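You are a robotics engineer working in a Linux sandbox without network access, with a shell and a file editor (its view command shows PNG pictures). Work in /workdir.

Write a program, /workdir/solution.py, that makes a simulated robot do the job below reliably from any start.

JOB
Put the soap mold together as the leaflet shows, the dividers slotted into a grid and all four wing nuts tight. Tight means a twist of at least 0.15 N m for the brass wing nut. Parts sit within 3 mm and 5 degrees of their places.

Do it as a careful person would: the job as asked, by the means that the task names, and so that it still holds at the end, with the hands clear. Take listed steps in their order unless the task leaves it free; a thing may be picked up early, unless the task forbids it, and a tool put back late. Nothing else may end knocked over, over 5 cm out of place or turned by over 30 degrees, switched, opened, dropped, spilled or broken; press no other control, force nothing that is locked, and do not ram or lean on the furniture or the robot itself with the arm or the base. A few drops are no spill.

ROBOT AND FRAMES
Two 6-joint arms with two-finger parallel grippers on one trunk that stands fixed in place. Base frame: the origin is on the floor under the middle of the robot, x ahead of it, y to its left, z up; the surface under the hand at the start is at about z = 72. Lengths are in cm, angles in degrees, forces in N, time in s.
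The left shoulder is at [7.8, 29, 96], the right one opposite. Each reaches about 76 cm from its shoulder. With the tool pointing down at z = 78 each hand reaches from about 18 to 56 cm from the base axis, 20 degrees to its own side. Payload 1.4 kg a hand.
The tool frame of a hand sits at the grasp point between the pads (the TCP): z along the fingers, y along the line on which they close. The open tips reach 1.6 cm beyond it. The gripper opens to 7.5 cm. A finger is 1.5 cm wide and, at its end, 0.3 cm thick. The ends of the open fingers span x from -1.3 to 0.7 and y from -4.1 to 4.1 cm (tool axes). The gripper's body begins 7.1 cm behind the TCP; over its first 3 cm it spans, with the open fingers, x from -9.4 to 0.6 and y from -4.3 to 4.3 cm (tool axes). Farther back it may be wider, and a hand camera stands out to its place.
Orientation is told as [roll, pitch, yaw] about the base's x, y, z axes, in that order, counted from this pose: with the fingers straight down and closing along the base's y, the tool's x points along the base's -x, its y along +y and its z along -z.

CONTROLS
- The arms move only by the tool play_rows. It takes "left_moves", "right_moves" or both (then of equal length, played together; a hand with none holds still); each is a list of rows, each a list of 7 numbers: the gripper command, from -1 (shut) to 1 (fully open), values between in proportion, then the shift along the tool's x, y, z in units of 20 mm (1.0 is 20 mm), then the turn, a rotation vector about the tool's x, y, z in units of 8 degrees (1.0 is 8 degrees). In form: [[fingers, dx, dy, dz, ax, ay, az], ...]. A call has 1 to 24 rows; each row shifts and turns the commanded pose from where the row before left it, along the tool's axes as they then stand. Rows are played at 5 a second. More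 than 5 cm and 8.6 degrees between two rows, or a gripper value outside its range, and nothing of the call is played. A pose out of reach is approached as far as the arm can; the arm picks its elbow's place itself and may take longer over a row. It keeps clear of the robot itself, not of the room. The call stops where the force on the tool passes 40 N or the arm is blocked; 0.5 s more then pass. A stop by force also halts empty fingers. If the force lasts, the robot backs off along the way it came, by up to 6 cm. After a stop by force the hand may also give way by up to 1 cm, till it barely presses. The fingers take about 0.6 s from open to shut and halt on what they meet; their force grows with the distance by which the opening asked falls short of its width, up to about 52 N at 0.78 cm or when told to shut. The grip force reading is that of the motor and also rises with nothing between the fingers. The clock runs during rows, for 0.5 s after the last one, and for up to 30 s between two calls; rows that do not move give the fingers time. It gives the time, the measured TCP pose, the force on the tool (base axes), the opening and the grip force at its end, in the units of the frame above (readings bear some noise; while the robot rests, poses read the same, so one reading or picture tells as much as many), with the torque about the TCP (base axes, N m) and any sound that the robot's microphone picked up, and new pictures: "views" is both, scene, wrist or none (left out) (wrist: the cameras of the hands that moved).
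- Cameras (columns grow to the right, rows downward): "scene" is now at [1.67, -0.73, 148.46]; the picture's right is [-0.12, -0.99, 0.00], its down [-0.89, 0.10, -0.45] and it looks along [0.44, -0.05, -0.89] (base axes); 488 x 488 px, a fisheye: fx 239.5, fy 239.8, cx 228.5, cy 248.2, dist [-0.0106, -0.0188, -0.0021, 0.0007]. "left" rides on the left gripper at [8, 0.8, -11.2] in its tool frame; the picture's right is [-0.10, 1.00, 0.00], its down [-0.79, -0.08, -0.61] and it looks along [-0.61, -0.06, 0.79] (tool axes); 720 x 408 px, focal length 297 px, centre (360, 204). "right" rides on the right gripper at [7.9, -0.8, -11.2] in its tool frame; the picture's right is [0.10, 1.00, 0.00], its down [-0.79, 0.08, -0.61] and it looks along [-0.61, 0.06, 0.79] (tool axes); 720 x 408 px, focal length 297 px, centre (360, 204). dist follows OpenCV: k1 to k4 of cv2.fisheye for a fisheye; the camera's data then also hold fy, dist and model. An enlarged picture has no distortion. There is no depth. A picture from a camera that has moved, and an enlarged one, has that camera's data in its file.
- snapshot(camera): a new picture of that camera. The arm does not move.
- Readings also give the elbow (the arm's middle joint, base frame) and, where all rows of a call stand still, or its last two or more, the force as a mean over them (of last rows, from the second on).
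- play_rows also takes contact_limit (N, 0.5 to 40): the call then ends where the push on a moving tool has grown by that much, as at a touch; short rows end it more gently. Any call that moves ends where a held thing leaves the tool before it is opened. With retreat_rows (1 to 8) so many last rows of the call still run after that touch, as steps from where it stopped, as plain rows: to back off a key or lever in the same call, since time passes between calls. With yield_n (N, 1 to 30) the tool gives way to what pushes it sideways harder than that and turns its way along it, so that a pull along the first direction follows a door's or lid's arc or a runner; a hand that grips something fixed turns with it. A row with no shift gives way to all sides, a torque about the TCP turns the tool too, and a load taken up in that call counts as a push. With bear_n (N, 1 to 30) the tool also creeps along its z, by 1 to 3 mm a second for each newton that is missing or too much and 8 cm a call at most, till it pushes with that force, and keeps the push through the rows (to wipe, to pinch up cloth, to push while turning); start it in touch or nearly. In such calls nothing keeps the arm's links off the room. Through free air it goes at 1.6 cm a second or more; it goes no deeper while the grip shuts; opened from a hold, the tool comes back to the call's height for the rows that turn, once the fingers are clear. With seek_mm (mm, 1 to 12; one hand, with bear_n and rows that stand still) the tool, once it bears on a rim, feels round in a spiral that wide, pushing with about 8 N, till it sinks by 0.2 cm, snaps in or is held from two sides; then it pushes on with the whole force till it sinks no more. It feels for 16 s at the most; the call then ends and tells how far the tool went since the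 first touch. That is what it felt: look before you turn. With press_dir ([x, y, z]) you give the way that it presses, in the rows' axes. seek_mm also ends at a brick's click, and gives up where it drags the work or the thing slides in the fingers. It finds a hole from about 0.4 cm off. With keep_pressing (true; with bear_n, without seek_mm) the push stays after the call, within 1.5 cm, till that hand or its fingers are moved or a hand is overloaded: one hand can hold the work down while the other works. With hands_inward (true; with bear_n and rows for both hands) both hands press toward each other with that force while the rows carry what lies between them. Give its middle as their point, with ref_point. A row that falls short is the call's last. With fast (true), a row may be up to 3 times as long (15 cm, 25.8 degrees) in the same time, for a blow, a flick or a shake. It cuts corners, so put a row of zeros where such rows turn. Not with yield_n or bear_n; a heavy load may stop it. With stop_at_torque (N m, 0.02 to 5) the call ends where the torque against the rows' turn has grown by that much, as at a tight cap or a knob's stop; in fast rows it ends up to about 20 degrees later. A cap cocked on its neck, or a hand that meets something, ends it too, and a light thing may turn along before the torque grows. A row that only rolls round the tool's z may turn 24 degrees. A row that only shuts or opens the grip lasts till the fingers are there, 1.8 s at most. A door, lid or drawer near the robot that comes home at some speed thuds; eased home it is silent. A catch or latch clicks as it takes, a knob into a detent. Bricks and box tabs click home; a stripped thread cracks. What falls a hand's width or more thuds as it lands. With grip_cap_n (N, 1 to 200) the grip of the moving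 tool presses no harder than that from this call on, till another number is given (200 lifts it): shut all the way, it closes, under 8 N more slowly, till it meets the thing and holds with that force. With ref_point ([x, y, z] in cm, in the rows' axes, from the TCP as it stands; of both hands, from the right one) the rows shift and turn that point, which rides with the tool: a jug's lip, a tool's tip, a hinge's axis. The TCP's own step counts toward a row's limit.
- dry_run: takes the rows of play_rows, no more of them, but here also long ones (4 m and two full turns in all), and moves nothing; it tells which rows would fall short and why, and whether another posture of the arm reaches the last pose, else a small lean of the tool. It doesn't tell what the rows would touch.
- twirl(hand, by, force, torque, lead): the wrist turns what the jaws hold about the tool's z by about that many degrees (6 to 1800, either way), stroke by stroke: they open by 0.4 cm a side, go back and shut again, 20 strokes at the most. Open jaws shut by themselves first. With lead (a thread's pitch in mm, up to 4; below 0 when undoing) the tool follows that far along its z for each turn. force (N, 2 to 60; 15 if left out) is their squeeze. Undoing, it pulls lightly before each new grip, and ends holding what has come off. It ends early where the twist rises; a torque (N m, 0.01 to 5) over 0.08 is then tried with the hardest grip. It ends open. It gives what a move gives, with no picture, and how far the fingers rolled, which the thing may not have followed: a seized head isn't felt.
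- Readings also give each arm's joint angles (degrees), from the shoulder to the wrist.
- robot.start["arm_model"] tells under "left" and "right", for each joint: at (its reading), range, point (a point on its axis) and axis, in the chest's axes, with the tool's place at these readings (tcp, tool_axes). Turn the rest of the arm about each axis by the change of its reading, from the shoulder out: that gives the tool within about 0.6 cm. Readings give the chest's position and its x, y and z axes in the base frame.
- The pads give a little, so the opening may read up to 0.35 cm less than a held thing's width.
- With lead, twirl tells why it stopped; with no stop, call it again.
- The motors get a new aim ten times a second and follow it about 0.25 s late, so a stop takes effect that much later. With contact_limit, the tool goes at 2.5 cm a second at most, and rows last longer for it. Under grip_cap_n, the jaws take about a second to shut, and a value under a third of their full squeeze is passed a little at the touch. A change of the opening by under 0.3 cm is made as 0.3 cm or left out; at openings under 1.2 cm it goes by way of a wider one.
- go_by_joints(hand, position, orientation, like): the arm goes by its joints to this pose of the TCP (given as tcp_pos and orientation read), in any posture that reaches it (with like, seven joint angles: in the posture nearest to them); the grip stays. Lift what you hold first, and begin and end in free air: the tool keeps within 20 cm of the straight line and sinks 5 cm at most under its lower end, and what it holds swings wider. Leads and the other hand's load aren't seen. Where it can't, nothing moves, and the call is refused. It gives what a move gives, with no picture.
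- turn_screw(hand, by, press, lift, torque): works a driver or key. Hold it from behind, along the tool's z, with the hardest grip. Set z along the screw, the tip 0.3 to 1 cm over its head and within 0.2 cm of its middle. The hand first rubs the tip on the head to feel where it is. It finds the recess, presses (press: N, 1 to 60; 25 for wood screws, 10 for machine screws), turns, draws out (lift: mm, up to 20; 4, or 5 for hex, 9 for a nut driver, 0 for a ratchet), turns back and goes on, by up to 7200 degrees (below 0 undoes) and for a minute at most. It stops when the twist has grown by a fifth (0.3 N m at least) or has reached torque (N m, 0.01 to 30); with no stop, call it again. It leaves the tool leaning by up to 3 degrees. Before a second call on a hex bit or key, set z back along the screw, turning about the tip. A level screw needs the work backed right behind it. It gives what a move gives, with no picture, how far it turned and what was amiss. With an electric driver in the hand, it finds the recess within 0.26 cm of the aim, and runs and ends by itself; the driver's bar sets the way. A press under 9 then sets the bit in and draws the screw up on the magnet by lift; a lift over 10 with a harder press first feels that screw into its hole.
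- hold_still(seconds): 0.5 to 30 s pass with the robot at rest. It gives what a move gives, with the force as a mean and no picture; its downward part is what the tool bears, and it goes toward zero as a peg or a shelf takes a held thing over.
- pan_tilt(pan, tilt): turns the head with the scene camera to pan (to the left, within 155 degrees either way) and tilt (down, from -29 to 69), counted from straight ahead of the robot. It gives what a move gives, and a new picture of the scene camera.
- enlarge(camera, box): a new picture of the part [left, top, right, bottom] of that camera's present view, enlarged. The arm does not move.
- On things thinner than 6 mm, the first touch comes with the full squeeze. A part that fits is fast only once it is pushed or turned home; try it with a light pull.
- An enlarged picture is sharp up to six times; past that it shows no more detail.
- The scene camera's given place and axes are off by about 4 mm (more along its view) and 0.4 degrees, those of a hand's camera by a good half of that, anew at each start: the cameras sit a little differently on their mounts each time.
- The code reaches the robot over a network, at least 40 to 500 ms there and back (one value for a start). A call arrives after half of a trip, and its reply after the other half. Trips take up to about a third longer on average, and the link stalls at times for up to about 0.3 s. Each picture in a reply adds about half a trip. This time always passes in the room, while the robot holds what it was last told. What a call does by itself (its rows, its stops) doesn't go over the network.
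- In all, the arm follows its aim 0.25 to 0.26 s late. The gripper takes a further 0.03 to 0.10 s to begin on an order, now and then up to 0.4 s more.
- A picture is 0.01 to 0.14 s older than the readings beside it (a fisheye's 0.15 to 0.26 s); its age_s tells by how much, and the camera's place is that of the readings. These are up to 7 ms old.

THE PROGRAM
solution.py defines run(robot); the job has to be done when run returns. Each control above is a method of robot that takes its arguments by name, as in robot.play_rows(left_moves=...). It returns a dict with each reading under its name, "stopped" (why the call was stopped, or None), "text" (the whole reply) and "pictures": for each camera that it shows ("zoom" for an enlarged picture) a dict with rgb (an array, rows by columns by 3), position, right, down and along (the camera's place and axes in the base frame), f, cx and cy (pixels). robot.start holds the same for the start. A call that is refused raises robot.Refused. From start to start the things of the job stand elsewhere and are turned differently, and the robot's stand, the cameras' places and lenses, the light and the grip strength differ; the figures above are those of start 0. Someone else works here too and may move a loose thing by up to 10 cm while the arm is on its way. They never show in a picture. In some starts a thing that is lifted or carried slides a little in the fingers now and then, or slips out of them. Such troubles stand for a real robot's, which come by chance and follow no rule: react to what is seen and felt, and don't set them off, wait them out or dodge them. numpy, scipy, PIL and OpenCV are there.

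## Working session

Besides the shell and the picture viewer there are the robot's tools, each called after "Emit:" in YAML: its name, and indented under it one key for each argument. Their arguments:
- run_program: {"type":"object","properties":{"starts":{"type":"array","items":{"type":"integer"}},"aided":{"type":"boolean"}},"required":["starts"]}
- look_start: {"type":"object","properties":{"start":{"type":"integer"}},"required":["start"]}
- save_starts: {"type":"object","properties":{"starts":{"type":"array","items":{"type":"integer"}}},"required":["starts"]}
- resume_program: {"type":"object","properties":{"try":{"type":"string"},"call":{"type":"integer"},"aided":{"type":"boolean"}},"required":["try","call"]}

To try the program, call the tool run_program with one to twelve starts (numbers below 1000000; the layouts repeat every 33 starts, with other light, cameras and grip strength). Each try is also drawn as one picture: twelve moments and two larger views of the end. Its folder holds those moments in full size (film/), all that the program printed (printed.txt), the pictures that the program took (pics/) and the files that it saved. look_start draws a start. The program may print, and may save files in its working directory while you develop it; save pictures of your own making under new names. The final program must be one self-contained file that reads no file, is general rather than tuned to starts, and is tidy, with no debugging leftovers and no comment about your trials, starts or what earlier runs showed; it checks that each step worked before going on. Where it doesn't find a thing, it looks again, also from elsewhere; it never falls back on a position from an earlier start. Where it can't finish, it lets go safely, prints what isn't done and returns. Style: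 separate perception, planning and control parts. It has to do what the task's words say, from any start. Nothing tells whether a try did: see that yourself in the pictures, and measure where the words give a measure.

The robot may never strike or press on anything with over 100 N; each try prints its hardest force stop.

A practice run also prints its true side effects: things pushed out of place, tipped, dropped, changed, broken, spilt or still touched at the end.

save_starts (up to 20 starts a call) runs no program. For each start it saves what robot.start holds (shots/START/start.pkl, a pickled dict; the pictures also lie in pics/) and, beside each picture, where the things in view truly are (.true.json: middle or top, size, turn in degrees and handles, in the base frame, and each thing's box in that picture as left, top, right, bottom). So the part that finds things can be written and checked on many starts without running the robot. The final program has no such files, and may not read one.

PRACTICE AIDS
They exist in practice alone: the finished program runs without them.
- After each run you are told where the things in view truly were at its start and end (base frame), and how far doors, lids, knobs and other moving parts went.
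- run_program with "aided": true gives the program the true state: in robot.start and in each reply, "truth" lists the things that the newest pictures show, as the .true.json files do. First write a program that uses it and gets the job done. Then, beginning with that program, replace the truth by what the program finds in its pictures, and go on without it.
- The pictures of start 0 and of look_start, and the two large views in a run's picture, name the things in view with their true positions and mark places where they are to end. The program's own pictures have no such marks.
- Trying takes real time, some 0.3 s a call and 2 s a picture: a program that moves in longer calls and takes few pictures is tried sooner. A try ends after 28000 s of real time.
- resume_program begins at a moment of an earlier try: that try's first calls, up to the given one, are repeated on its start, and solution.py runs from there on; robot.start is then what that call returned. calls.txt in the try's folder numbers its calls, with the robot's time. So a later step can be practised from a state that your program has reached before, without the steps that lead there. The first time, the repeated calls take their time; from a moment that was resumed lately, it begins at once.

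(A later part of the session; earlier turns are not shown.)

```bash
cd /workdir; sed -n 301,570p dev/src/h_skills.py
```

```text
            holds = {arm: inverse(base.pose) @ arm.tool for arm in rig.arms}
            aim = base.pose
            for _ in range(3):
                start, aim = aim, twisted(aim, twist_between(base.pose, goal), aim[:3, 3])
                count = int(length(aim[:3, 3] - start[:3, 3]) / 1.0) + 2
                poses = np.array([blend(start, aim, share) for share in np.linspace(0, 1, count)[1:]])
                paths = {arm: arm.joints_for(poses @ holds[arm]) for arm in rig.arms}
                good = min(np.cumprod((joint_margin(path) > 0) & (body_margin(np.nan_to_num(path), arm.side) > 0)).sum()
                           for arm, path in paths.items())
                if good == 0 or not rig.follow({arm: list(path[:good]) for arm, path in paths.items()}, free=False):
                    break
                studs = [apply(arm.tool @ inverse(holds[arm]), (-STUD_X, arm.side * STUD_Y, STUD_TOP - 3)) for arm in rig.arms]
                yaw = np.arctan2(*(studs[0] - studs[1])[1::-1]) - np.pi / 2
                base.pose = flat(*np.mean(studs, 0)[:2], TABLE_Z, yaw) @ frame(X * STUD_X)
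                if good < len(poses) or length(base.position - goal[:3, 3]) < 0.6:
                    break
            for arm in rig.arms:
                report("drawn", tw(goal @ holds[arm], arm.tool), rig.reply[arm.hand + "_ft_force"])
            rig.follow({arm: [arm.joints] for arm in rig.arms}, free=False)
        rig.set_opening(rig.arms, 2.6)
        for arm in rig.arms:
            self.line(arm, shifted(arm.tool, Z * 5.5))
        planned = base.pose
        match = self.look(rig.arms[0], base, (0.4, 1), wide=base.position)
        report("base", round(match.quality(base), 2), tw(planned, base.pose), tw(goal, base.pose))

    # ---- fitting ----

    def over(self, seat, height, offset=(0, 0)):
        """The pose at a height over a seat that is given in the base's axes."""
        return shifted(self.bench.base.pose @ seat, np.r_[offset, height])

    def height_over(self, body, seat):
        """How high the higher end of a part is over its seat."""
        return float((feet(body) - feet(body, self.over(seat, 0)))[:, 2].max())

    def align(self, arm, seat, height):
        """Brings the load near a place over its seat and finds out just where it is."""
        body, base = arm.load, self.bench.base
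        for _ in range(4):
            match = self.look(arm, base, (0.2, 0.5), wide=0.6 * body.position + 0.4 * base.position,
                              close=body.position if body.kind == "nut" else None)
            miss = feet(body) - feet(body, self.over(seat, height))
            report("  align", round(match.quality(body), 2), round(match.quality(base), 2), miss.ravel(), tw(inverse(arm.hold), self.grasp)[[0, 2, 4]], truth_miss(self, arm), arm.joints[2] / DEG // 1)
            if match.quality(base, *self.bench.fitted) < LEAST_QUALITY:
                raise Astray(base, "is not where it was")
            if match.quality(body) < 0.6 * LEAST_QUALITY:
                raise Trouble(f"the {body.kind} does not sit in the fingers as it should")
            if body.kind.endswith("wall") and face_grooves(self.views, body, self.bench.things, 0.4):
                arm.take_hold(body, inverse(arm.tool) @ body.pose)
                raise Trouble(f"the {body.kind} faces the wrong way")
            if np.abs(miss).max() < 0.8:
                return
            self.line(arm, self.over(seat, height) @ inverse(arm.hold), pace=0.8)

    def tap(self, arm, seat, level, search):
        """Lifts the load just clear of a level at which it meets the mold and lowers it; tells if it has gone in."""
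        body, aim = arm.load, search.aim()
        enough, lever = 0.22 if body.kind == "nut" else 0.55, body.shape.high[0] - 1.0
        tool = self.over(seat, level + aim[2], aim[:2]) @ flat(0, 0, 0, aim[3] / lever) @ inverse(arm.hold)
        way = [shifted(arm.tool, Z * max(tool[2, 3] + HOVER - arm.tool[2, 3], 0))]
        self._check(arm, self.rig.land(arm, way + [shifted(tool, Z * HOVER * share) for share in (1, 1, 0.5, 0)], 2.0))
        ends = feet(body) - feet(body, self.over(seat, level))
        landing = np.r_[ends.mean(0), (ends[1] - ends[0]) @ body.pose[:3, 1] / 2]
        for newtons, least in ((2.5, 0.12), (3.0, 0.3), (3.0, 0.45), (0, np.inf)):
            sunk = level + search.height - self.height_over(body, seat)
            if not least < sunk < enough:
                break
            self._check(arm, self.rig.press(arm, newtons))
        report("  tap", sunk > enough, aim + search.drift, search.drift, landing, round(sunk, 2), truth_miss(self, arm))
        if sunk < enough:
            search.missed(aim, landing)
        else:
            search.landing = aim, landing
        return sunk > enough

    def enter(self, arm, seat):
        """Taps about over a seat till the load goes in; gives how much higher than believed the seat is felt to be.

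        A green divider goes in twice: with its own slots, and then into those of the white ones.
        """
        kind = arm.load.kind
        levels = [HANDLING[kind].level] + [DIVIDER_HEIGHT / 2] * (kind == "green divider")
        self.grasp = inverse(arm.hold)   # DEV
        self.travel(arm, self.over(seat, levels[0] + 1.1) @ inverse(arm.hold))
        self.align(arm, seat, levels[0] + 0.8)
        search = SeatSearch(unit(arm.tool[:3, 3] - self.views[0].eye), kind != "nut")
        for number in range(1, TAPS):
            if not self.tap(arm, seat, levels[0], search):
                if number % TAPS_PER_LOOK == 0:
                    self.lower(arm, seat, levels[0] + search.height + 0.8)
                    self.align(arm, seat, levels[0] + search.height + 0.8)
            elif len(levels) > 1:
                levels.pop(0)
                self.lower(arm, seat, levels[0] + search.height + HOVER + 0.2)
            elif kind != "nut" or self.catch_thread(arm, seat):
                return search.height
            else:
                search.missed(*search.landing)
        self.lower(arm, seat, HANDLING[kind].level + 1.3)
        raise Trouble(f"the {kind} does not go into its seat")

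    def lower(self, arm, seat, height, wiggle=0.0):
        """Lowers the load to a height over its seat; with a wiggle, it also leads it round in circles there."""
        goal, angles = self.over(seat, height), np.linspace(0, 4 * np.pi, 17)
        sizes = wiggle * np.sin(angles / 4) ** 0.5 if wiggle else []
        poses = [goal] + [goal @ flat(size * np.cos(angle), size * np.sin(angle), 0, 0.1 * size * np.sin(1.5 * angle))
                          for size, angle in zip(sizes, angles)]
        tools = np.array(poses) @ inverse(arm.hold)
        path = self.rig.line_path(arm, tools[:1], 0.6) + list(arm.joints_for(tools)[1:])
        self._check(arm, self.rig.follow({arm: path}, free=False))

    def push_home(self, arm, seat):
        """Lowers a load that has gone in onto its seat; where it sticks, it is eased and tried again."""
        body, top = arm.load, HANDLING[arm.load.kind].level
        for wiggle, enough in ((0, 0.35), (0, 0.35), (0.4, 0.9), (0.7, 0.9), (0.7, 0.9), (1.0, 0.9)):
            self.lower(arm, seat, max(self.height_over(body, seat) - 2.0, -0.4) if wiggle else -0.4, wiggle)
            height = self.height_over(body, seat)
            report("  home", wiggle, (feet(body) - feet(body, self.over(seat, 0))).ravel(), self.rig.reply[arm.hand + "_ft_force"], truth_miss(self, arm))
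            if height < enough:
                return True
            if not wiggle:
                self.lower(arm, seat, min(height + 0.5, top - 0.5))
        return False

    def sight_in_mold(self, arm, body):
        """A copy of a fitted part as new pictures show it: at its believed height, unless another fits clearly better."""
        bench, small = self.bench, body.kind == "nut"
        others = [other for other in bench.things if other is not body]
        for again in (False, True):
            if again:
                self.travel(arm, shifted(arm.tool, Z * 4 + Y * 5 * arm.side))
            match = self.look(arm, bench.base, (0.2, 0.5), wide=None if small and not again else bench.base.position,
                              close=body.position if small else None)
            if match.quality(bench.base, *bench.fitted) < LEAST_QUALITY:
                raise Astray(bench.base, "is not where it was")
            rated = []
            for rise, doubt in ((0, 0.0), (0.3, 0.12)):
                seen = Body(body.kind, body.pose)
                spread = spread_of((0.03, 0.03, 0.03 + rise), (0, 0, 8) if small else (0, 0.1 + 4 * rise, 0), body.pose[:3, :3])
                quality = fit(self.views, [seen], [Freedom([seen], seen.position, spread)], others, 2, 3.0).quality()
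                rated.append((quality - doubt, seen))
            quality, seen = max(rated, key=lambda pair: pair[0])
            report("  seen", [(round(q, 2), round(b.position[2] - body.position[2], 2)) for q, b in rated], round(tw(body.pose, seen.pose)[5]))
            if quality > 0.6 * LEAST_QUALITY:
                return seen
        bench.fitted.remove(body)
        raise Astray(body, "has not stayed in the mold")

    def fit_in(self, arm, goal):
        """Lowers the load into its seat, lets go of it and checks that it sits there."""
        body, seat = arm.load, inverse(self.bench.base.pose) @ goal
        felt = shifted(seat, Z * self.enter(arm, seat))
        for _ in range(3):
            if not self.push_home(arm, felt):
                self.lower(arm, felt, HANDLING[body.kind].level + 1.3)
                raise Trouble(f"the {body.kind} sticks on the way to its seat")
            grasp = inverse(arm.hold)
            self.let_go(arm, arm.width + 1.2)
            body.pose = self.over(seat, 0)
            self.bench.fitted.append(body)
            self.back_off(arm)
            seen = self.sight_in_mold(arm, body)
            if self.height_over(seen, seat) < 0.3:
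                return
            self.travel(arm, shifted(seen.pose @ grasp, Z * 3))
            self.line(arm, seen.pose @ grasp, pace=0.8)
            self.grip(arm, body, seen.pose)
            self.bench.fitted.remove(body)
            felt = seat
        raise Trouble(f"the {body.kind} does not stay down in its seat")

    def grip(self, arm, body, pose):
        """Shuts the fingers on a part in the mold."""
        self.rig.set_opening([arm], 0)
        if not abs(arm.width - HANDLING[body.kind].thickness) < 0.28:
            self.let_go(arm, HANDLING[body.kind].thickness + 1.2)
            raise Trouble(f"the fingers did not close well on the {body.kind} in the mold")
        arm.take_hold(body, clamped(inverse(arm.tool) @ pose, body.kind))

    # ---- screwing ----

    def wind(self, arm, axis, angle, newtons=0.0, step=7.5 * DEG, **options):
        """Turns the hand about an upright axis, bearing down a little; tells whether the twist has stopped it."""
        shares = np.linspace(0, 1, int(abs(angle) / step) + 2)[1:]
        path = arm.joints_for(np.array([twisted(arm.tool, np.r_[0, 0, 0, Z * angle * share], axis) for share in shares]))
        if joint_margin(path).min() < -1 * DEG:
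            raise Trouble(f"the {arm.hand} arm cannot turn round the stud")
        commands = [command + Chain(joints, arm.side).bend(-Z * newtons)
                    for command, joints in zip(arm.commands_along(path), path)]
        done = self.rig.send({arm: commands}, **options)
        resisted = "torque grew" in (self.rig.stop or "")
        self._check(arm, done or resisted)
        return resisted

    def catch_thread(self, arm, seat):
        """Gives a nut on a stud's tip half a turn, and tries with a light pull whether its thread has taken."""
        nut, axis = arm.load, self.over(seat, 0)[:3, 3]
        start = yaw_of(arm.tool)
        cocked = self.wind(arm, axis, -190 * DEG, newtons=2.0, stop_at_torque=0.2)
        low = nut.position[2]
        if not cocked:
            self._check(arm, self.rig.press(arm, -max(4.0, 0.9 / Chain(arm.joints, arm.side).give(Z))))
        report("  catch", cocked, round(low - axis[2], 2), round(nut.position[2] - low, 2), truth_miss(self, arm))
        if not cocked and nut.position[2] - low < 0.3:
            self.rig.follow({arm: [arm.joints]}, free=False)
            return True
        self.wind(arm, axis, (start - yaw_of(arm.tool)) % (2 * np.pi), newtons=-1.0)
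        self.lower(arm, seat, HANDLING["nut"].level + 0.8)
        return False

    def regrip(self, arm, nut, look):
        """Takes a nut on its stud by the hub, with the wrist wound back; gives the turn that a stroke can make."""
        axis = nut.position
        start = yaw_of(stroke_start(arm, axis))
        short = (start - yaw_of(nut.pose) + 10 * DEG) % np.pi - 10 * DEG
        tool = flat(*axis, start - short) @ HUB_GRASP
        arm.opening = WING_ROOM
        if length(arm.tool[:3, 3] - tool[:3, 3]) < 1.5:
            self.wind(arm, axis, (yaw_of(tool) - yaw_of(arm.tool) + 30 * DEG) % (2 * np.pi) - 30 * DEG)
        else:
            self.travel(arm, shifted(tool, Z * 2.5))
        grasp = inverse(nut.pose) @ tool
        if look:
            nut.pose = self.sight_in_mold(arm, nut).pose
            nut.pose[2, 3] = max(nut.position[2], TABLE_Z + NUT_SEAT)
        miss = twist_between(arm.tool, nut.pose @ grasp)
        if length(miss[:3]) > 1.0 or length(miss[3:]) > 5 * DEG:
            self.line(arm, nut.pose @ grasp, pace=0.8)
        self.rig.settle(arm, nut.pose @ grasp, FINGER_TIP, [0.12, 0.2, 0.1] + [2 * DEG] * 3, 3)
        self.grip(arm, nut, nut.pose)
        return short - np.pi

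    def release_nut(self, arm, height):
        """Lets go of a nut that is on a stud, at about a height over its seat."""
        nut = arm.load
        self.let_go(arm, WING_ROOM)
        seat = min((self.over(seat[0], max(height, 0))[:3, 3] for seat in seats_of("nut")),
                   key=lambda place: length(place - nut.position))
        nut.pose = flat(*seat, yaw_of(nut.pose))
        if nut not in self.bench.fitted:
            self.bench.fitted.append(nut)

    def start_nut(self, arm, goal):
        """Brings the held nut onto a stud's thread."""
        self.enter(arm, inverse(self.bench.base.pose) @ goal)
        self.release_nut(arm, HANDLING["nut"].level - LEAD_IN - THREAD / 2)

    def tighten(self, arm, nut):
        """Turns a nut down by half turns till it resists, and tries once more, slowly, that it does."""
        for stroke in range(24):
            angle = self.regrip(arm, nut, look=stroke % 4 == 0)
            axis, yaw = nut.position.copy(), yaw_of(arm.tool)
            resisted = self.wind(arm, axis, angle, stop_at_torque=TIGHT)
            first = yaw_of(arm.tool)   # DEV
            tight = resisted and self.wind(arm, axis, -16 * DEG, step=1.5 * DEG, stop_at_torque=TIGHT)
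            turned = (yaw - yaw_of(arm.tool) + 0.2) % (2 * np.pi) - 0.2
            if resisted: report("  stroke", stroke, round(turned / DEG), round(wrap(first - yaw_of(arm.tool)) / DEG), tight, true_of(nut) and true_of(nut)["foot_top_z"])   # DEV
            self.release_nut(arm, axis[2] - TABLE_Z - NUT_SEAT - THREAD * turned / (2 * np.pi))
            if tight:
                self.back_off(arm, 2.5)
                if self.sight_in_mold(arm, nut).position[2] > TABLE_Z + NUT_SEAT + 0.3:
                    raise Trouble("a nut binds before it is down on its bar")
                return
        raise Trouble("a nut does not come tight")
```

```bash
cd /workdir; cat dev/src/i_job.py; cat dev/rig.py; cat dev/e22.py dev/e23.py dev/mk.sh; cat dev/explib2.py
```

```text
# ======================================================================================
# The job
# ======================================================================================

ORDER = ("long wall", "short wall", "white divider", "green divider", "bar", "nut")     # as the leaflet shows


class Job:
    """Puts the mold together step by step; a step that goes wrong is looked into and tried again."""

    def __init__(self, robot):
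        self.rig = Rig(robot)
        self.arms = self.rig.arms
        self.bench = self.hands = None
        self.pick = None                  # the last pick that was begun
        self.false_leads = []             # things as they were believed to be, but were not found by the hand

    def run(self):
        self.get_bearings()
        self.bring_base_near()
        for kind in ORDER:
            self.persist(lambda: self.fit_next(kind), 10 + 6 * len(seats_of(kind)))
        self.bench.tight = self.bench.tight[-1:]
        self.persist(self.tighten_next, 10)
        for arm in self.arms:
            self.hands.park(arm)

    def persist(self, step, tries):
        """Repeats a step till it tells that it has nothing left to do."""
        last = Trouble("a step makes no headway")
        for _ in range(tries):
            try:
                if not step():
                    return
            except (Trouble, self.rig.robot.Refused) as trouble:
                last = trouble
                report("TROUBLE", trouble)
                self.recover(trouble)
        raise Trouble(str(last))

    # ---- finding things ----

    def get_bearings(self):
        """Finds the kit, learns the arms' errors from it, and checks each find with the hand cameras."""
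        rig = self.rig
        rig.follow({arm: spaced(arm.side, [arm.joints, posture(PARKED, arm.side)], 3.5) for arm in self.arms})
        things = []
        for pan in (0, 12, -12):
            rig.aim_head(pan)
            views = rig.overview()
            things = survey(views)
            if sum(lacking(things).values()) < 4 and "base" not in lacking(things):
                break
        hand_views = calibrate(rig, things, views)
        rated = qualities(hand_views, things)
        report("survey", dict(lacking(things)), [(b.kind[:7], round(q, 2)) for b, q in rated.items() if q < 0.4])
        things = [body for group in rigid_groups(things) for body in group
                  if min(rated.get(member, 1) for member in group) > LEAST_QUALITY]
        if rig.pan:
            rig.aim_head(0)
        for outlook in [[view] for view in hand_views] + [views]:
            if lacking(things):
                found = survey(outlook, things)
                if found: report("found", [(b.kind, b.position) for b in found])   # DEV
                things += self.borne_out(found, things, hand_views + views)
        if "base" in lacking(things):
            raise Trouble("the mold's base is not to be seen")
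        self.bench = Bench(things)
        self.hands = Hands(rig, self.bench)
        if lacking(things).keys() - {"leaflet"}:
            self.search()
        save_state(rig, self.bench, "calibrated")

    @staticmethod
    def borne_out(found, known, views):
        """Those of some new finds that views from several places bear out, fitted to them."""
        kept = []
        for group in rigid_groups(found):
            targets = [body for body in group if body.kind not in ROUGH_KINDS] or group
            if fit(views, targets, resting_freedoms(group, 0.3, 2), known + found, gap=5.0).quality() > 0.3:
                kept += group
        return kept

    def outlooks(self):
        """Views of the table from one place after another: from the head, then from the hands."""
        for arm in self.arms:
            self.hands.park(arm)
        yield self.rig.overview()
        for place, arm in itertools.product([PARKED] + LOOKOUTS, self.arms):
            self.hands.travel(arm, arm.model.tool(posture(place, arm.side)))
            self.hands.look(arm)
            yield self.hands.views

    def bias(self, body, missed):
        """A find is likelier near where a thing went missing, and less so where the hand has found nothing."""
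        away = min([length(body.position - other.position) for other in missed if other.kind == body.kind], default=0)
        doubts = sum(lead.kind == body.kind and length(lead.position - body.position) < 1.5 for lead in self.false_leads)
        return -0.003 * np.clip(away - 12, 0, 25) - 0.03 * doubts

    def search(self, suspect=None):
        """Checks all things against new pictures, and looks for those that are not where they were."""
        bench, missed, moved = self.bench, [], []
        held = [arm.load for arm in self.arms if arm.load]
        for number, views in enumerate(self.outlooks()):
            if number == 0:
                rated = qualities(views, bench.things)
                for group in bench.groups():
                    worth = np.mean([rated[body] for body in group if body in rated] or [1])
                    single = len(group) == 1 and group[0].kind in KIT.keys() & HANDLING.keys()
                    if group[0] not in held and (worth < 0.2 or suspect in group and (single or worth < 0.35)):
                        (missed if single else moved).append(group)
                missed = [group[0] for group in missed]
                bench.things[:] = [body for body in bench.things if body not in missed]
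                report("lost", [(b.kind, round(rated.get(b, -1), 2)) for b in missed], [g[0].kind for g in moved])
            moved = [group for group in moved if not find_moved(views, group, bench.things)]
            table = TableMap(views)
            for kind, count in lacking(bench.things).items():
                if kind.endswith("rack"):
                    bench.things += find_rack(table, kind, bench.things)
                elif kind in HANDLING:
                    for body in find_parts(table, kind, bench.things, count, lambda find: self.bias(find, missed)):
                        body.setbacks = [s for old in missed for s in old.setbacks if overlap(old, body) > 0]
                        bench.things.append(body)
                        report("found", number, body.kind, body.position, body.pose[2, 2].round(1))
            if not moved and not lacking(bench.things).keys() - {"leaflet"}:
                return
        raise Trouble("not found: " + ", ".join([group[0].kind for group in moved] + list(lacking(bench.things))))

    def recover(self, trouble):
        """Gets the hands clear after a step has gone wrong, and looks anew where things may have moved."""
        hands, pick = self.hands, self.pick
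        if pick:
            pick.body.setbacks.append((pick.arm, pick.grasp))
        try:
            for arm in self.arms:
                self.get_clear(arm)
                if arm.load and not arm.load.kind.endswith("divider") and len(arm.load.setbacks) % 2 == 0:
                    hands.put_back(arm)
        except Trouble as further:
            report("FURTHER", further)
            trouble = further if isinstance(further, Astray) else trouble
        if isinstance(trouble, Astray):
            self.false_leads.append(Body(trouble.body.kind, trouble.body.pose))
            self.search(trouble.body)

    def get_clear(self, arm):
        """Raises a hand from what it is at; a nut that is on its stud is left there."""
        if arm.load in self.bench.fitted:
            self.hands.release_nut(arm, 0.3)
        elif not arm.load and arm.opening < arm.width + 0.1 < 3.0:
            self.hands.let_go(arm, arm.width + 1.2)
        if arm.tool[2, 3] < 86:
            self.hands.back_off(arm)

    # ---- moving parts ----

    def route(self, body, base_pose, later=None, keep_free=()):
        """The route to any free seat; nuts go to the far studs first, which only one arm reaches."""
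        seats = self.bench.free_seats(body.kind, base_pose)
        if body.kind == "nut":
            seats = [seat for seat in seats if seat[0][0, 3] > base_pose[0, 3]] or seats
        return Route(self.arms, body, sum(seats, []), self.bench.terrain(body), later, keep_free)

    def move(self, routes, clearing=False):
        """Takes the part with the cheapest route one move further: into the mold, or to a better place."""
        hands = self.hands
        arm = next((arm for arm in self.arms if arm.load), None)
        if arm:
            route = next(route for route in routes if route.body is arm.load)
        else:
            (cost, self.pick), route = min(((route.pick(clearing), route) for route in routes), key=lambda o: o[0][0])
            report("plan", route.kind, round(cost, 2), route.body.position)
            if self.pick is None:
                raise Trouble(f"no way to take the {route.kind}")
            arm = self.pick.arm
            if not hands.take(self.pick):
                return
        pose, final = route.place(arm, inverse(arm.hold), clearing)
        if not final and not (self.pick.skewed and route.kind == "nut"):
            match = hands.look(arm, close=arm.load.position if route.kind == "nut" else None)
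            report("  held", round(match.quality(arm.load), 2), tw(self.pick.grasp, inverse(arm.hold)), short(true_of(arm.load)))
            pose, final = route.place(arm, inverse(arm.hold), clearing)
        if not final:
            hands.set_down(arm, pose, inverse(arm.hold))
            report("  true", short(true_of(route.body)))
        elif route.kind == "nut":
            hands.start_nut(arm, pose)
        else:
            hands.fit_in(arm, pose)
        if final: report("FITTED", route.kind, short(true_of(route.body))); save_state(self.rig, self.bench, route.kind.replace(" ", "_"))   # DEV
        self.pick = None

    def bring_base_near(self):
        """Clears a way for the base and draws it to where the hands reach all of it."""
        bench = self.bench
        goal = base_goal(self.arms, bench.things, bench.base)

        def step():
            blocking = [arm.load for arm in self.arms if arm.load] or in_the_way(bench.things, bench.base, goal)
            if blocking:
                future = Body("base", goal)
                later = Terrain([future] + [b for b in bench.things if b is not bench.base and b not in blocking])
                keep_free = [grown(corridor(bench.base, goal), 2), grown(footprint(future), 4.5)]
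                self.move([self.route(body, goal, later, keep_free) for body in blocking], clearing=True)
                return True
            if length(bench.base.position - goal[:3, 3]) < 3 and base_place_cost(self.arms, bench.base.pose) \
                    < base_place_cost(self.arms, goal) + 2:
                return False
            self.hands.draw_base(goal)
            return True

        self.persist(step, 30)
        save_state(self.rig, bench, "drawn")

    def fit_next(self, kind):
        """Makes one move toward having all parts of a kind in place; tells False once they are."""
        bench = self.bench
        if not any(arm.load for arm in self.arms) and self.tighten_next():
            return True
        if not bench.free_seats(kind):
            return False
        if not bench.loose(kind):
            raise Trouble(f"a {kind} is missing")
        keep_free = [grown(footprint(bench.base), 3)]
        self.move([self.route(body, bench.base.pose, None, keep_free) for body in bench.loose(kind)])
        return True

    def tighten_next(self):
        """Tightens a nut that is on its stud and not known to be tight; tells False if there is none."""
        for nut in self.bench.fitted:
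            if nut.kind == "nut" and nut not in self.bench.tight:
                arm = min(self.arms, key=lambda arm: stroke_cost(arm, nut.position)
                          + 0.5 * (length(arm.tool[:3, 3] - nut.position) > 4))
                self.hands.tighten(arm, nut)
                self.bench.tight.append(nut)
                report("TIGHT", short(true_of(nut))); save_state(self.rig, self.bench, "tight")   # DEV
                return True
        return False

    # ---- ending early ----

    def give_up(self, trouble):
        """Puts down what is held, takes the hands away and tells what is not done."""
        for arm in self.arms if self.hands else ():
            try:
                self.get_clear(arm)
                if arm.load:
                    self.hands.put_back(arm)
                self.hands.park(arm)
            except (Trouble, self.rig.robot.Refused) as further:
                print("While letting go:", further)
        left = [f"{len(self.bench.free_seats(kind))} x {kind}" for kind in ORDER
                if self.bench.free_seats(kind)] if self.bench else ["all parts"]
        slack = 4 - len(self.bench.tight) if self.bench else 4
        print(f"Not done, because {trouble}. Still to fit: {', '.join(left) or 'nothing'}; nuts not tight: {slack}.")


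def run(robot):
    job = Job(robot)
    try:
        job.run()
        print("The mold is together and all four wing nuts are tight.")
    except (Trouble, robot.Refused) as trouble:
        job.give_up(trouble)

# ---- experiment harness ----
import pickle, time
np.set_printoptions(precision=2,suppress=True,linewidth=200)
def tw(a,b): return twist_between(a,b)*[1,1,1,57.3,57.3,57.3]
TAP=[];MAX_CALLS=[500];MAX_WALL=[1500];T0=time.time()
class Budget(BaseException): pass
class Tap:
    def __init__(s,robot): s._r=robot; s.log=[('start',{},robot.start,None)]; s.start=robot.start; s.Refused=robot.Refused; s.truth=robot.start.get('truth',[]); s.seen={}; s.time=0; s.looks=[]
    def __getattr__(s,name):
        f=getattr(s._r,name)
        def call(**kw):
            if len(s.log)==2: globals()['T0']=time.time()
            if len(s.log)>1 and len(s.log)>MAX_CALLS[0] or len(s.log)>1 and time.time()-T0>MAX_WALL[0]: raise Budget('%d calls %.0f s wall'%(len(s.log),time.time()-T0))
            r=f(**kw); s.log.append((name,kw,{k:v for k,v in r.items() if k!='pictures'},None))
            if r.get('truth'): s.truth=r['truth']
            s.time=r.get('time',s.time)
            return r
        return call
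TRACE=open('trace.txt','w')
def report(*a): print('%d %.0fs'%(len(TAP[0].log)-1,TAP[0].time),*a,flush=True,file=TRACE)
NAMES={'long wall':'long mold','short wall':'short mold','bar':'bar','white divider':'white','green divider':'green','nut':'nut','base':'base'}
LASTB=[None]
def true_of(body):
    c=[t for t in TAP[0].truth if NAMES[body.kind] in t['name']]
    return min(c,key=lambda t:length(np.array(t['centre'])-body.position)) if c else None
def truth_miss(hands,arm):
    t,b=true_of(arm.load),true_of(hands.bench.base) or LASTB[0];LASTB[0]=b
    if not t or not b: return ''
    B=flat(*b['centre'][:2],72,(b['yaw']+90)*DEG)
    mid=apply(arm.load.pose,(arm.load.shape.low+arm.load.shape.high)/2)
    return 'err %s t%s'%(mid-hands.bench.base.position-np.array(t['centre'])+B[:3,3],t['tilt'])
def say(rig,arm,tag=''):
    r=rig.reply;h=arm.hand
    report(tag,'p',arm.tool[:3,3],'o',tool_degrees(arm.tool[:3,:3]),'F',r[h+'_ft_force'],'T',r[h+'_ft_torque'],'w',arm.width,r['stopped'] or '')
def overlay(view,targets,scenery=(),gap=4.0):
    im=np.ascontiguousarray(view.rgb.astype(np.uint8)[...,::-1])
    e=Edges(view,targets,scenery,gap)
    if len(e.owner):
        for p,q in zip(e.pixels,e.scores(1).max(1)):
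            cv2.circle(im,tuple(int(v) for v in np.rint(p*16)),12,(0,int(255*min(1,q*2)),int(255*min(1,2-2*q))),-1,cv2.LINE_AA,4)
    return im
_look=Hands.look
def _logged_look(self,arm,*a,**k):
    before=dict(things=[(b.kind,b.pose) for b in self.bench.things],tool=arm.tool,load=self.bench.things.index(arm.load) if arm.load else None)
    m=_look(self,arm,*a,**k);n=len(TAP[0].log)-1
    for i,v in enumerate(self.views):
        cv2.imwrite('look_%04d_%d.jpg'%(n,i),overlay(v,m.targets,self.bench.things),[1,88])
    return m
Hands.look=_logged_look
def save_state(rig,bench,name):
    st=dict(n=len(TAP[0].log)-1,things=[(b.kind,b.pose) for b in bench.things],fitted=[bench.things.index(b) for b in bench.fitted],tight=[bench.things.index(b) for b in bench.tight],head=rig.head_error,tint=rig.tint,fisheye=rig.fisheye,
      arms=[dict({k:v for k,v in a.__dict__.items() if k not in('model','load')},m=a.model.__dict__,load=bench.things.index(a.load) if a.load else None) for a in rig.arms])
    for a in st['arms']: a['picture']=dict(a['picture'],rgb=a['picture']['rgb'].shape)
    st['fisheye']=dict(st['fisheye'],rgb=st['fisheye']['rgb'].shape)
    pickle.dump(st,open('state_%04d_%s.pkl'%(st['n'],name),'wb'))
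def load_state(robot,st):
    bench=Bench([Body(k,p) for k,p in st['things']]);bench.fitted=[bench.things[i] for i in st['fitted']]
    bench.tight=[bench.things[i] for i in st.get('tight',[])]
    rig=Rig.__new__(Rig);rig.pan=0;rig.robot,rig.reply,rig.head_error=robot,robot.start,st['head'];rig.arms=[];rig.stop=None;rig.tint=st.get('tint',np.array([0,.05,.02]))
    rig.fisheye=dict(st['fisheye'],rgb=np.zeros(st['fisheye']['rgb'],np.uint8))
    for d in st['arms']:
        a=Arm.__new__(Arm);d=dict(d);a.model=ArmModel(d['side']);a.model.__dict__.update(d.pop('m'));a.__dict__.update(d)
        a.picture=dict(a.picture,rgb=np.zeros(a.picture['rgb'],np.uint8))
        a.tint=d.get('tint',np.array([0,.05,0]) if d['side']>0 else np.array([0,-.12,.11]))
        a.load=None if d['load'] is None else bench.things[d['load']];rig.arms.append(a)
    return rig,bench
job_run=run
def run(robot):
    global T0
    robot.start.get('time');T0=time.time()
    t=Tap(robot);TAP.append(t)
    try: go(t)
    except Budget as e: print('BUDGET',e)
    except Exception as e:
        import traceback
        print('EXC',repr(e),[(f.name,f.lineno) for f in traceback.extract_tb(e.__traceback__)][-6:])
    finally: print('wall %.0f s, cpu %.0f s, %d calls'%(time.time()-T0,time.process_time(),len(t.log))); pickle.dump(t.log,open('log.pkl','wb'))
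def resume(robot):
    st=min(STATES,key=lambda s:sum(np.abs(a['joints']-read_joints(robot.start,a['hand'])).sum() for a in s['arms']))
    return load_state(robot,st)
def go(robot):
    MAX_CALLS[0]=1500;MAX_WALL[0]=3600
    job_run(robot)
def go(robot):
    MAX_CALLS[0]=700;MAX_WALL[0]=1500
    job=resumed_job(robot)
    try: job.run();print('DONE')
    except Trouble as e: job.give_up(e)
#!/bin/sh
# usage: mk.sh eN [state.pkl ...]
cd /workdir; E=$1; shift; cat dev/src/*.py dev/rig.py > solution.py
python3 -c "
import base64,sys,pickle,zlib
print('import base64,zlib\nSTATES=pickle.loads(zlib.decompress(base64.b64decode(%r)))'%base64.b64encode(zlib.compress(pickle.dumps([pickle.load(open(f,'rb')) for f in sys.argv[1:]]))))" "$@" >> solution.py
cat dev/explib2.py dev/$E.py >> solution.py; python3 -m py_compile solution.py
def short(t): return t and (t['centre'],t['yaw'],t.get('tilt'))
def resumed_job(robot):
    rig,bench=resume(robot);job=Job.__new__(Job)
    job.rig,job.arms,job.bench,job.hands,job.pick,job.false_leads=rig,rig.arms,bench,Hands(rig,bench),None,[]
    job.get_bearings=lambda:None
    if bench.fitted: job.bring_base_near=lambda:None
    return job
```

```bash
cd /workdir; sh dev/mk.sh e22; cat dev/sum.py; cat dev/tr.sh; nproc; free -g | head -2
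```

```text
import sys,re,glob
for d in sorted(glob.glob('/workdir/runs/%s_*'%sys.argv[1]),key=lambda d:int(d.split('start')[-1])):
    if len(sys.argv)>2 and d.split('start')[-1] not in sys.argv[2:]: continue
    out=[];taps=0;hand='';last=None
    try: L=open(d+'/trace.txt').read().splitlines()
    except FileNotFoundError: continue
    for l in L:
        w=l.split()
        if len(w)<3: continue
        if w[2]=='tap': taps+=1
        elif w[2]=='take': hand=w[3][0]
        elif w[2]=='FITTED': out.append('%s%s%d'%(w[3][0].upper(),hand,taps));taps=0
        elif w[2]=='set': out.append('.')
        elif w[2]=='TIGHT': out.append('T')
        elif w[2] in('TROUBLE','FURTHER'):
            t=' '.join(w[3:]).replace('the ','')[:44]
            if t!=last or not out[-1].startswith('['): out.append('[%s%s %s]'%(w[0],'/t%d'%taps if taps else '',t))
            last=t;taps=0
    print(d.split('start')[-1]+':',' '.join(out).replace('. ','.'),'+t%d'%taps if taps else '')
#!/bin/sh
# tr.sh RUN from to [pattern]
awk -v a=$2 -v b=$3 '$1>=a && $1<=b {$2="";print}' /workdir/runs/$1/trace.txt | grep -E "${4:-.}" | sed 's/  */ /g; s/\[ /[/g; s/ \]/]/g; s/\b0\.\([0-9]\)/.\1/g' | cut -c1-170
2
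               total        used        free      shared  buff/cache   available
Mem:               3           0           3           0           0           3
```

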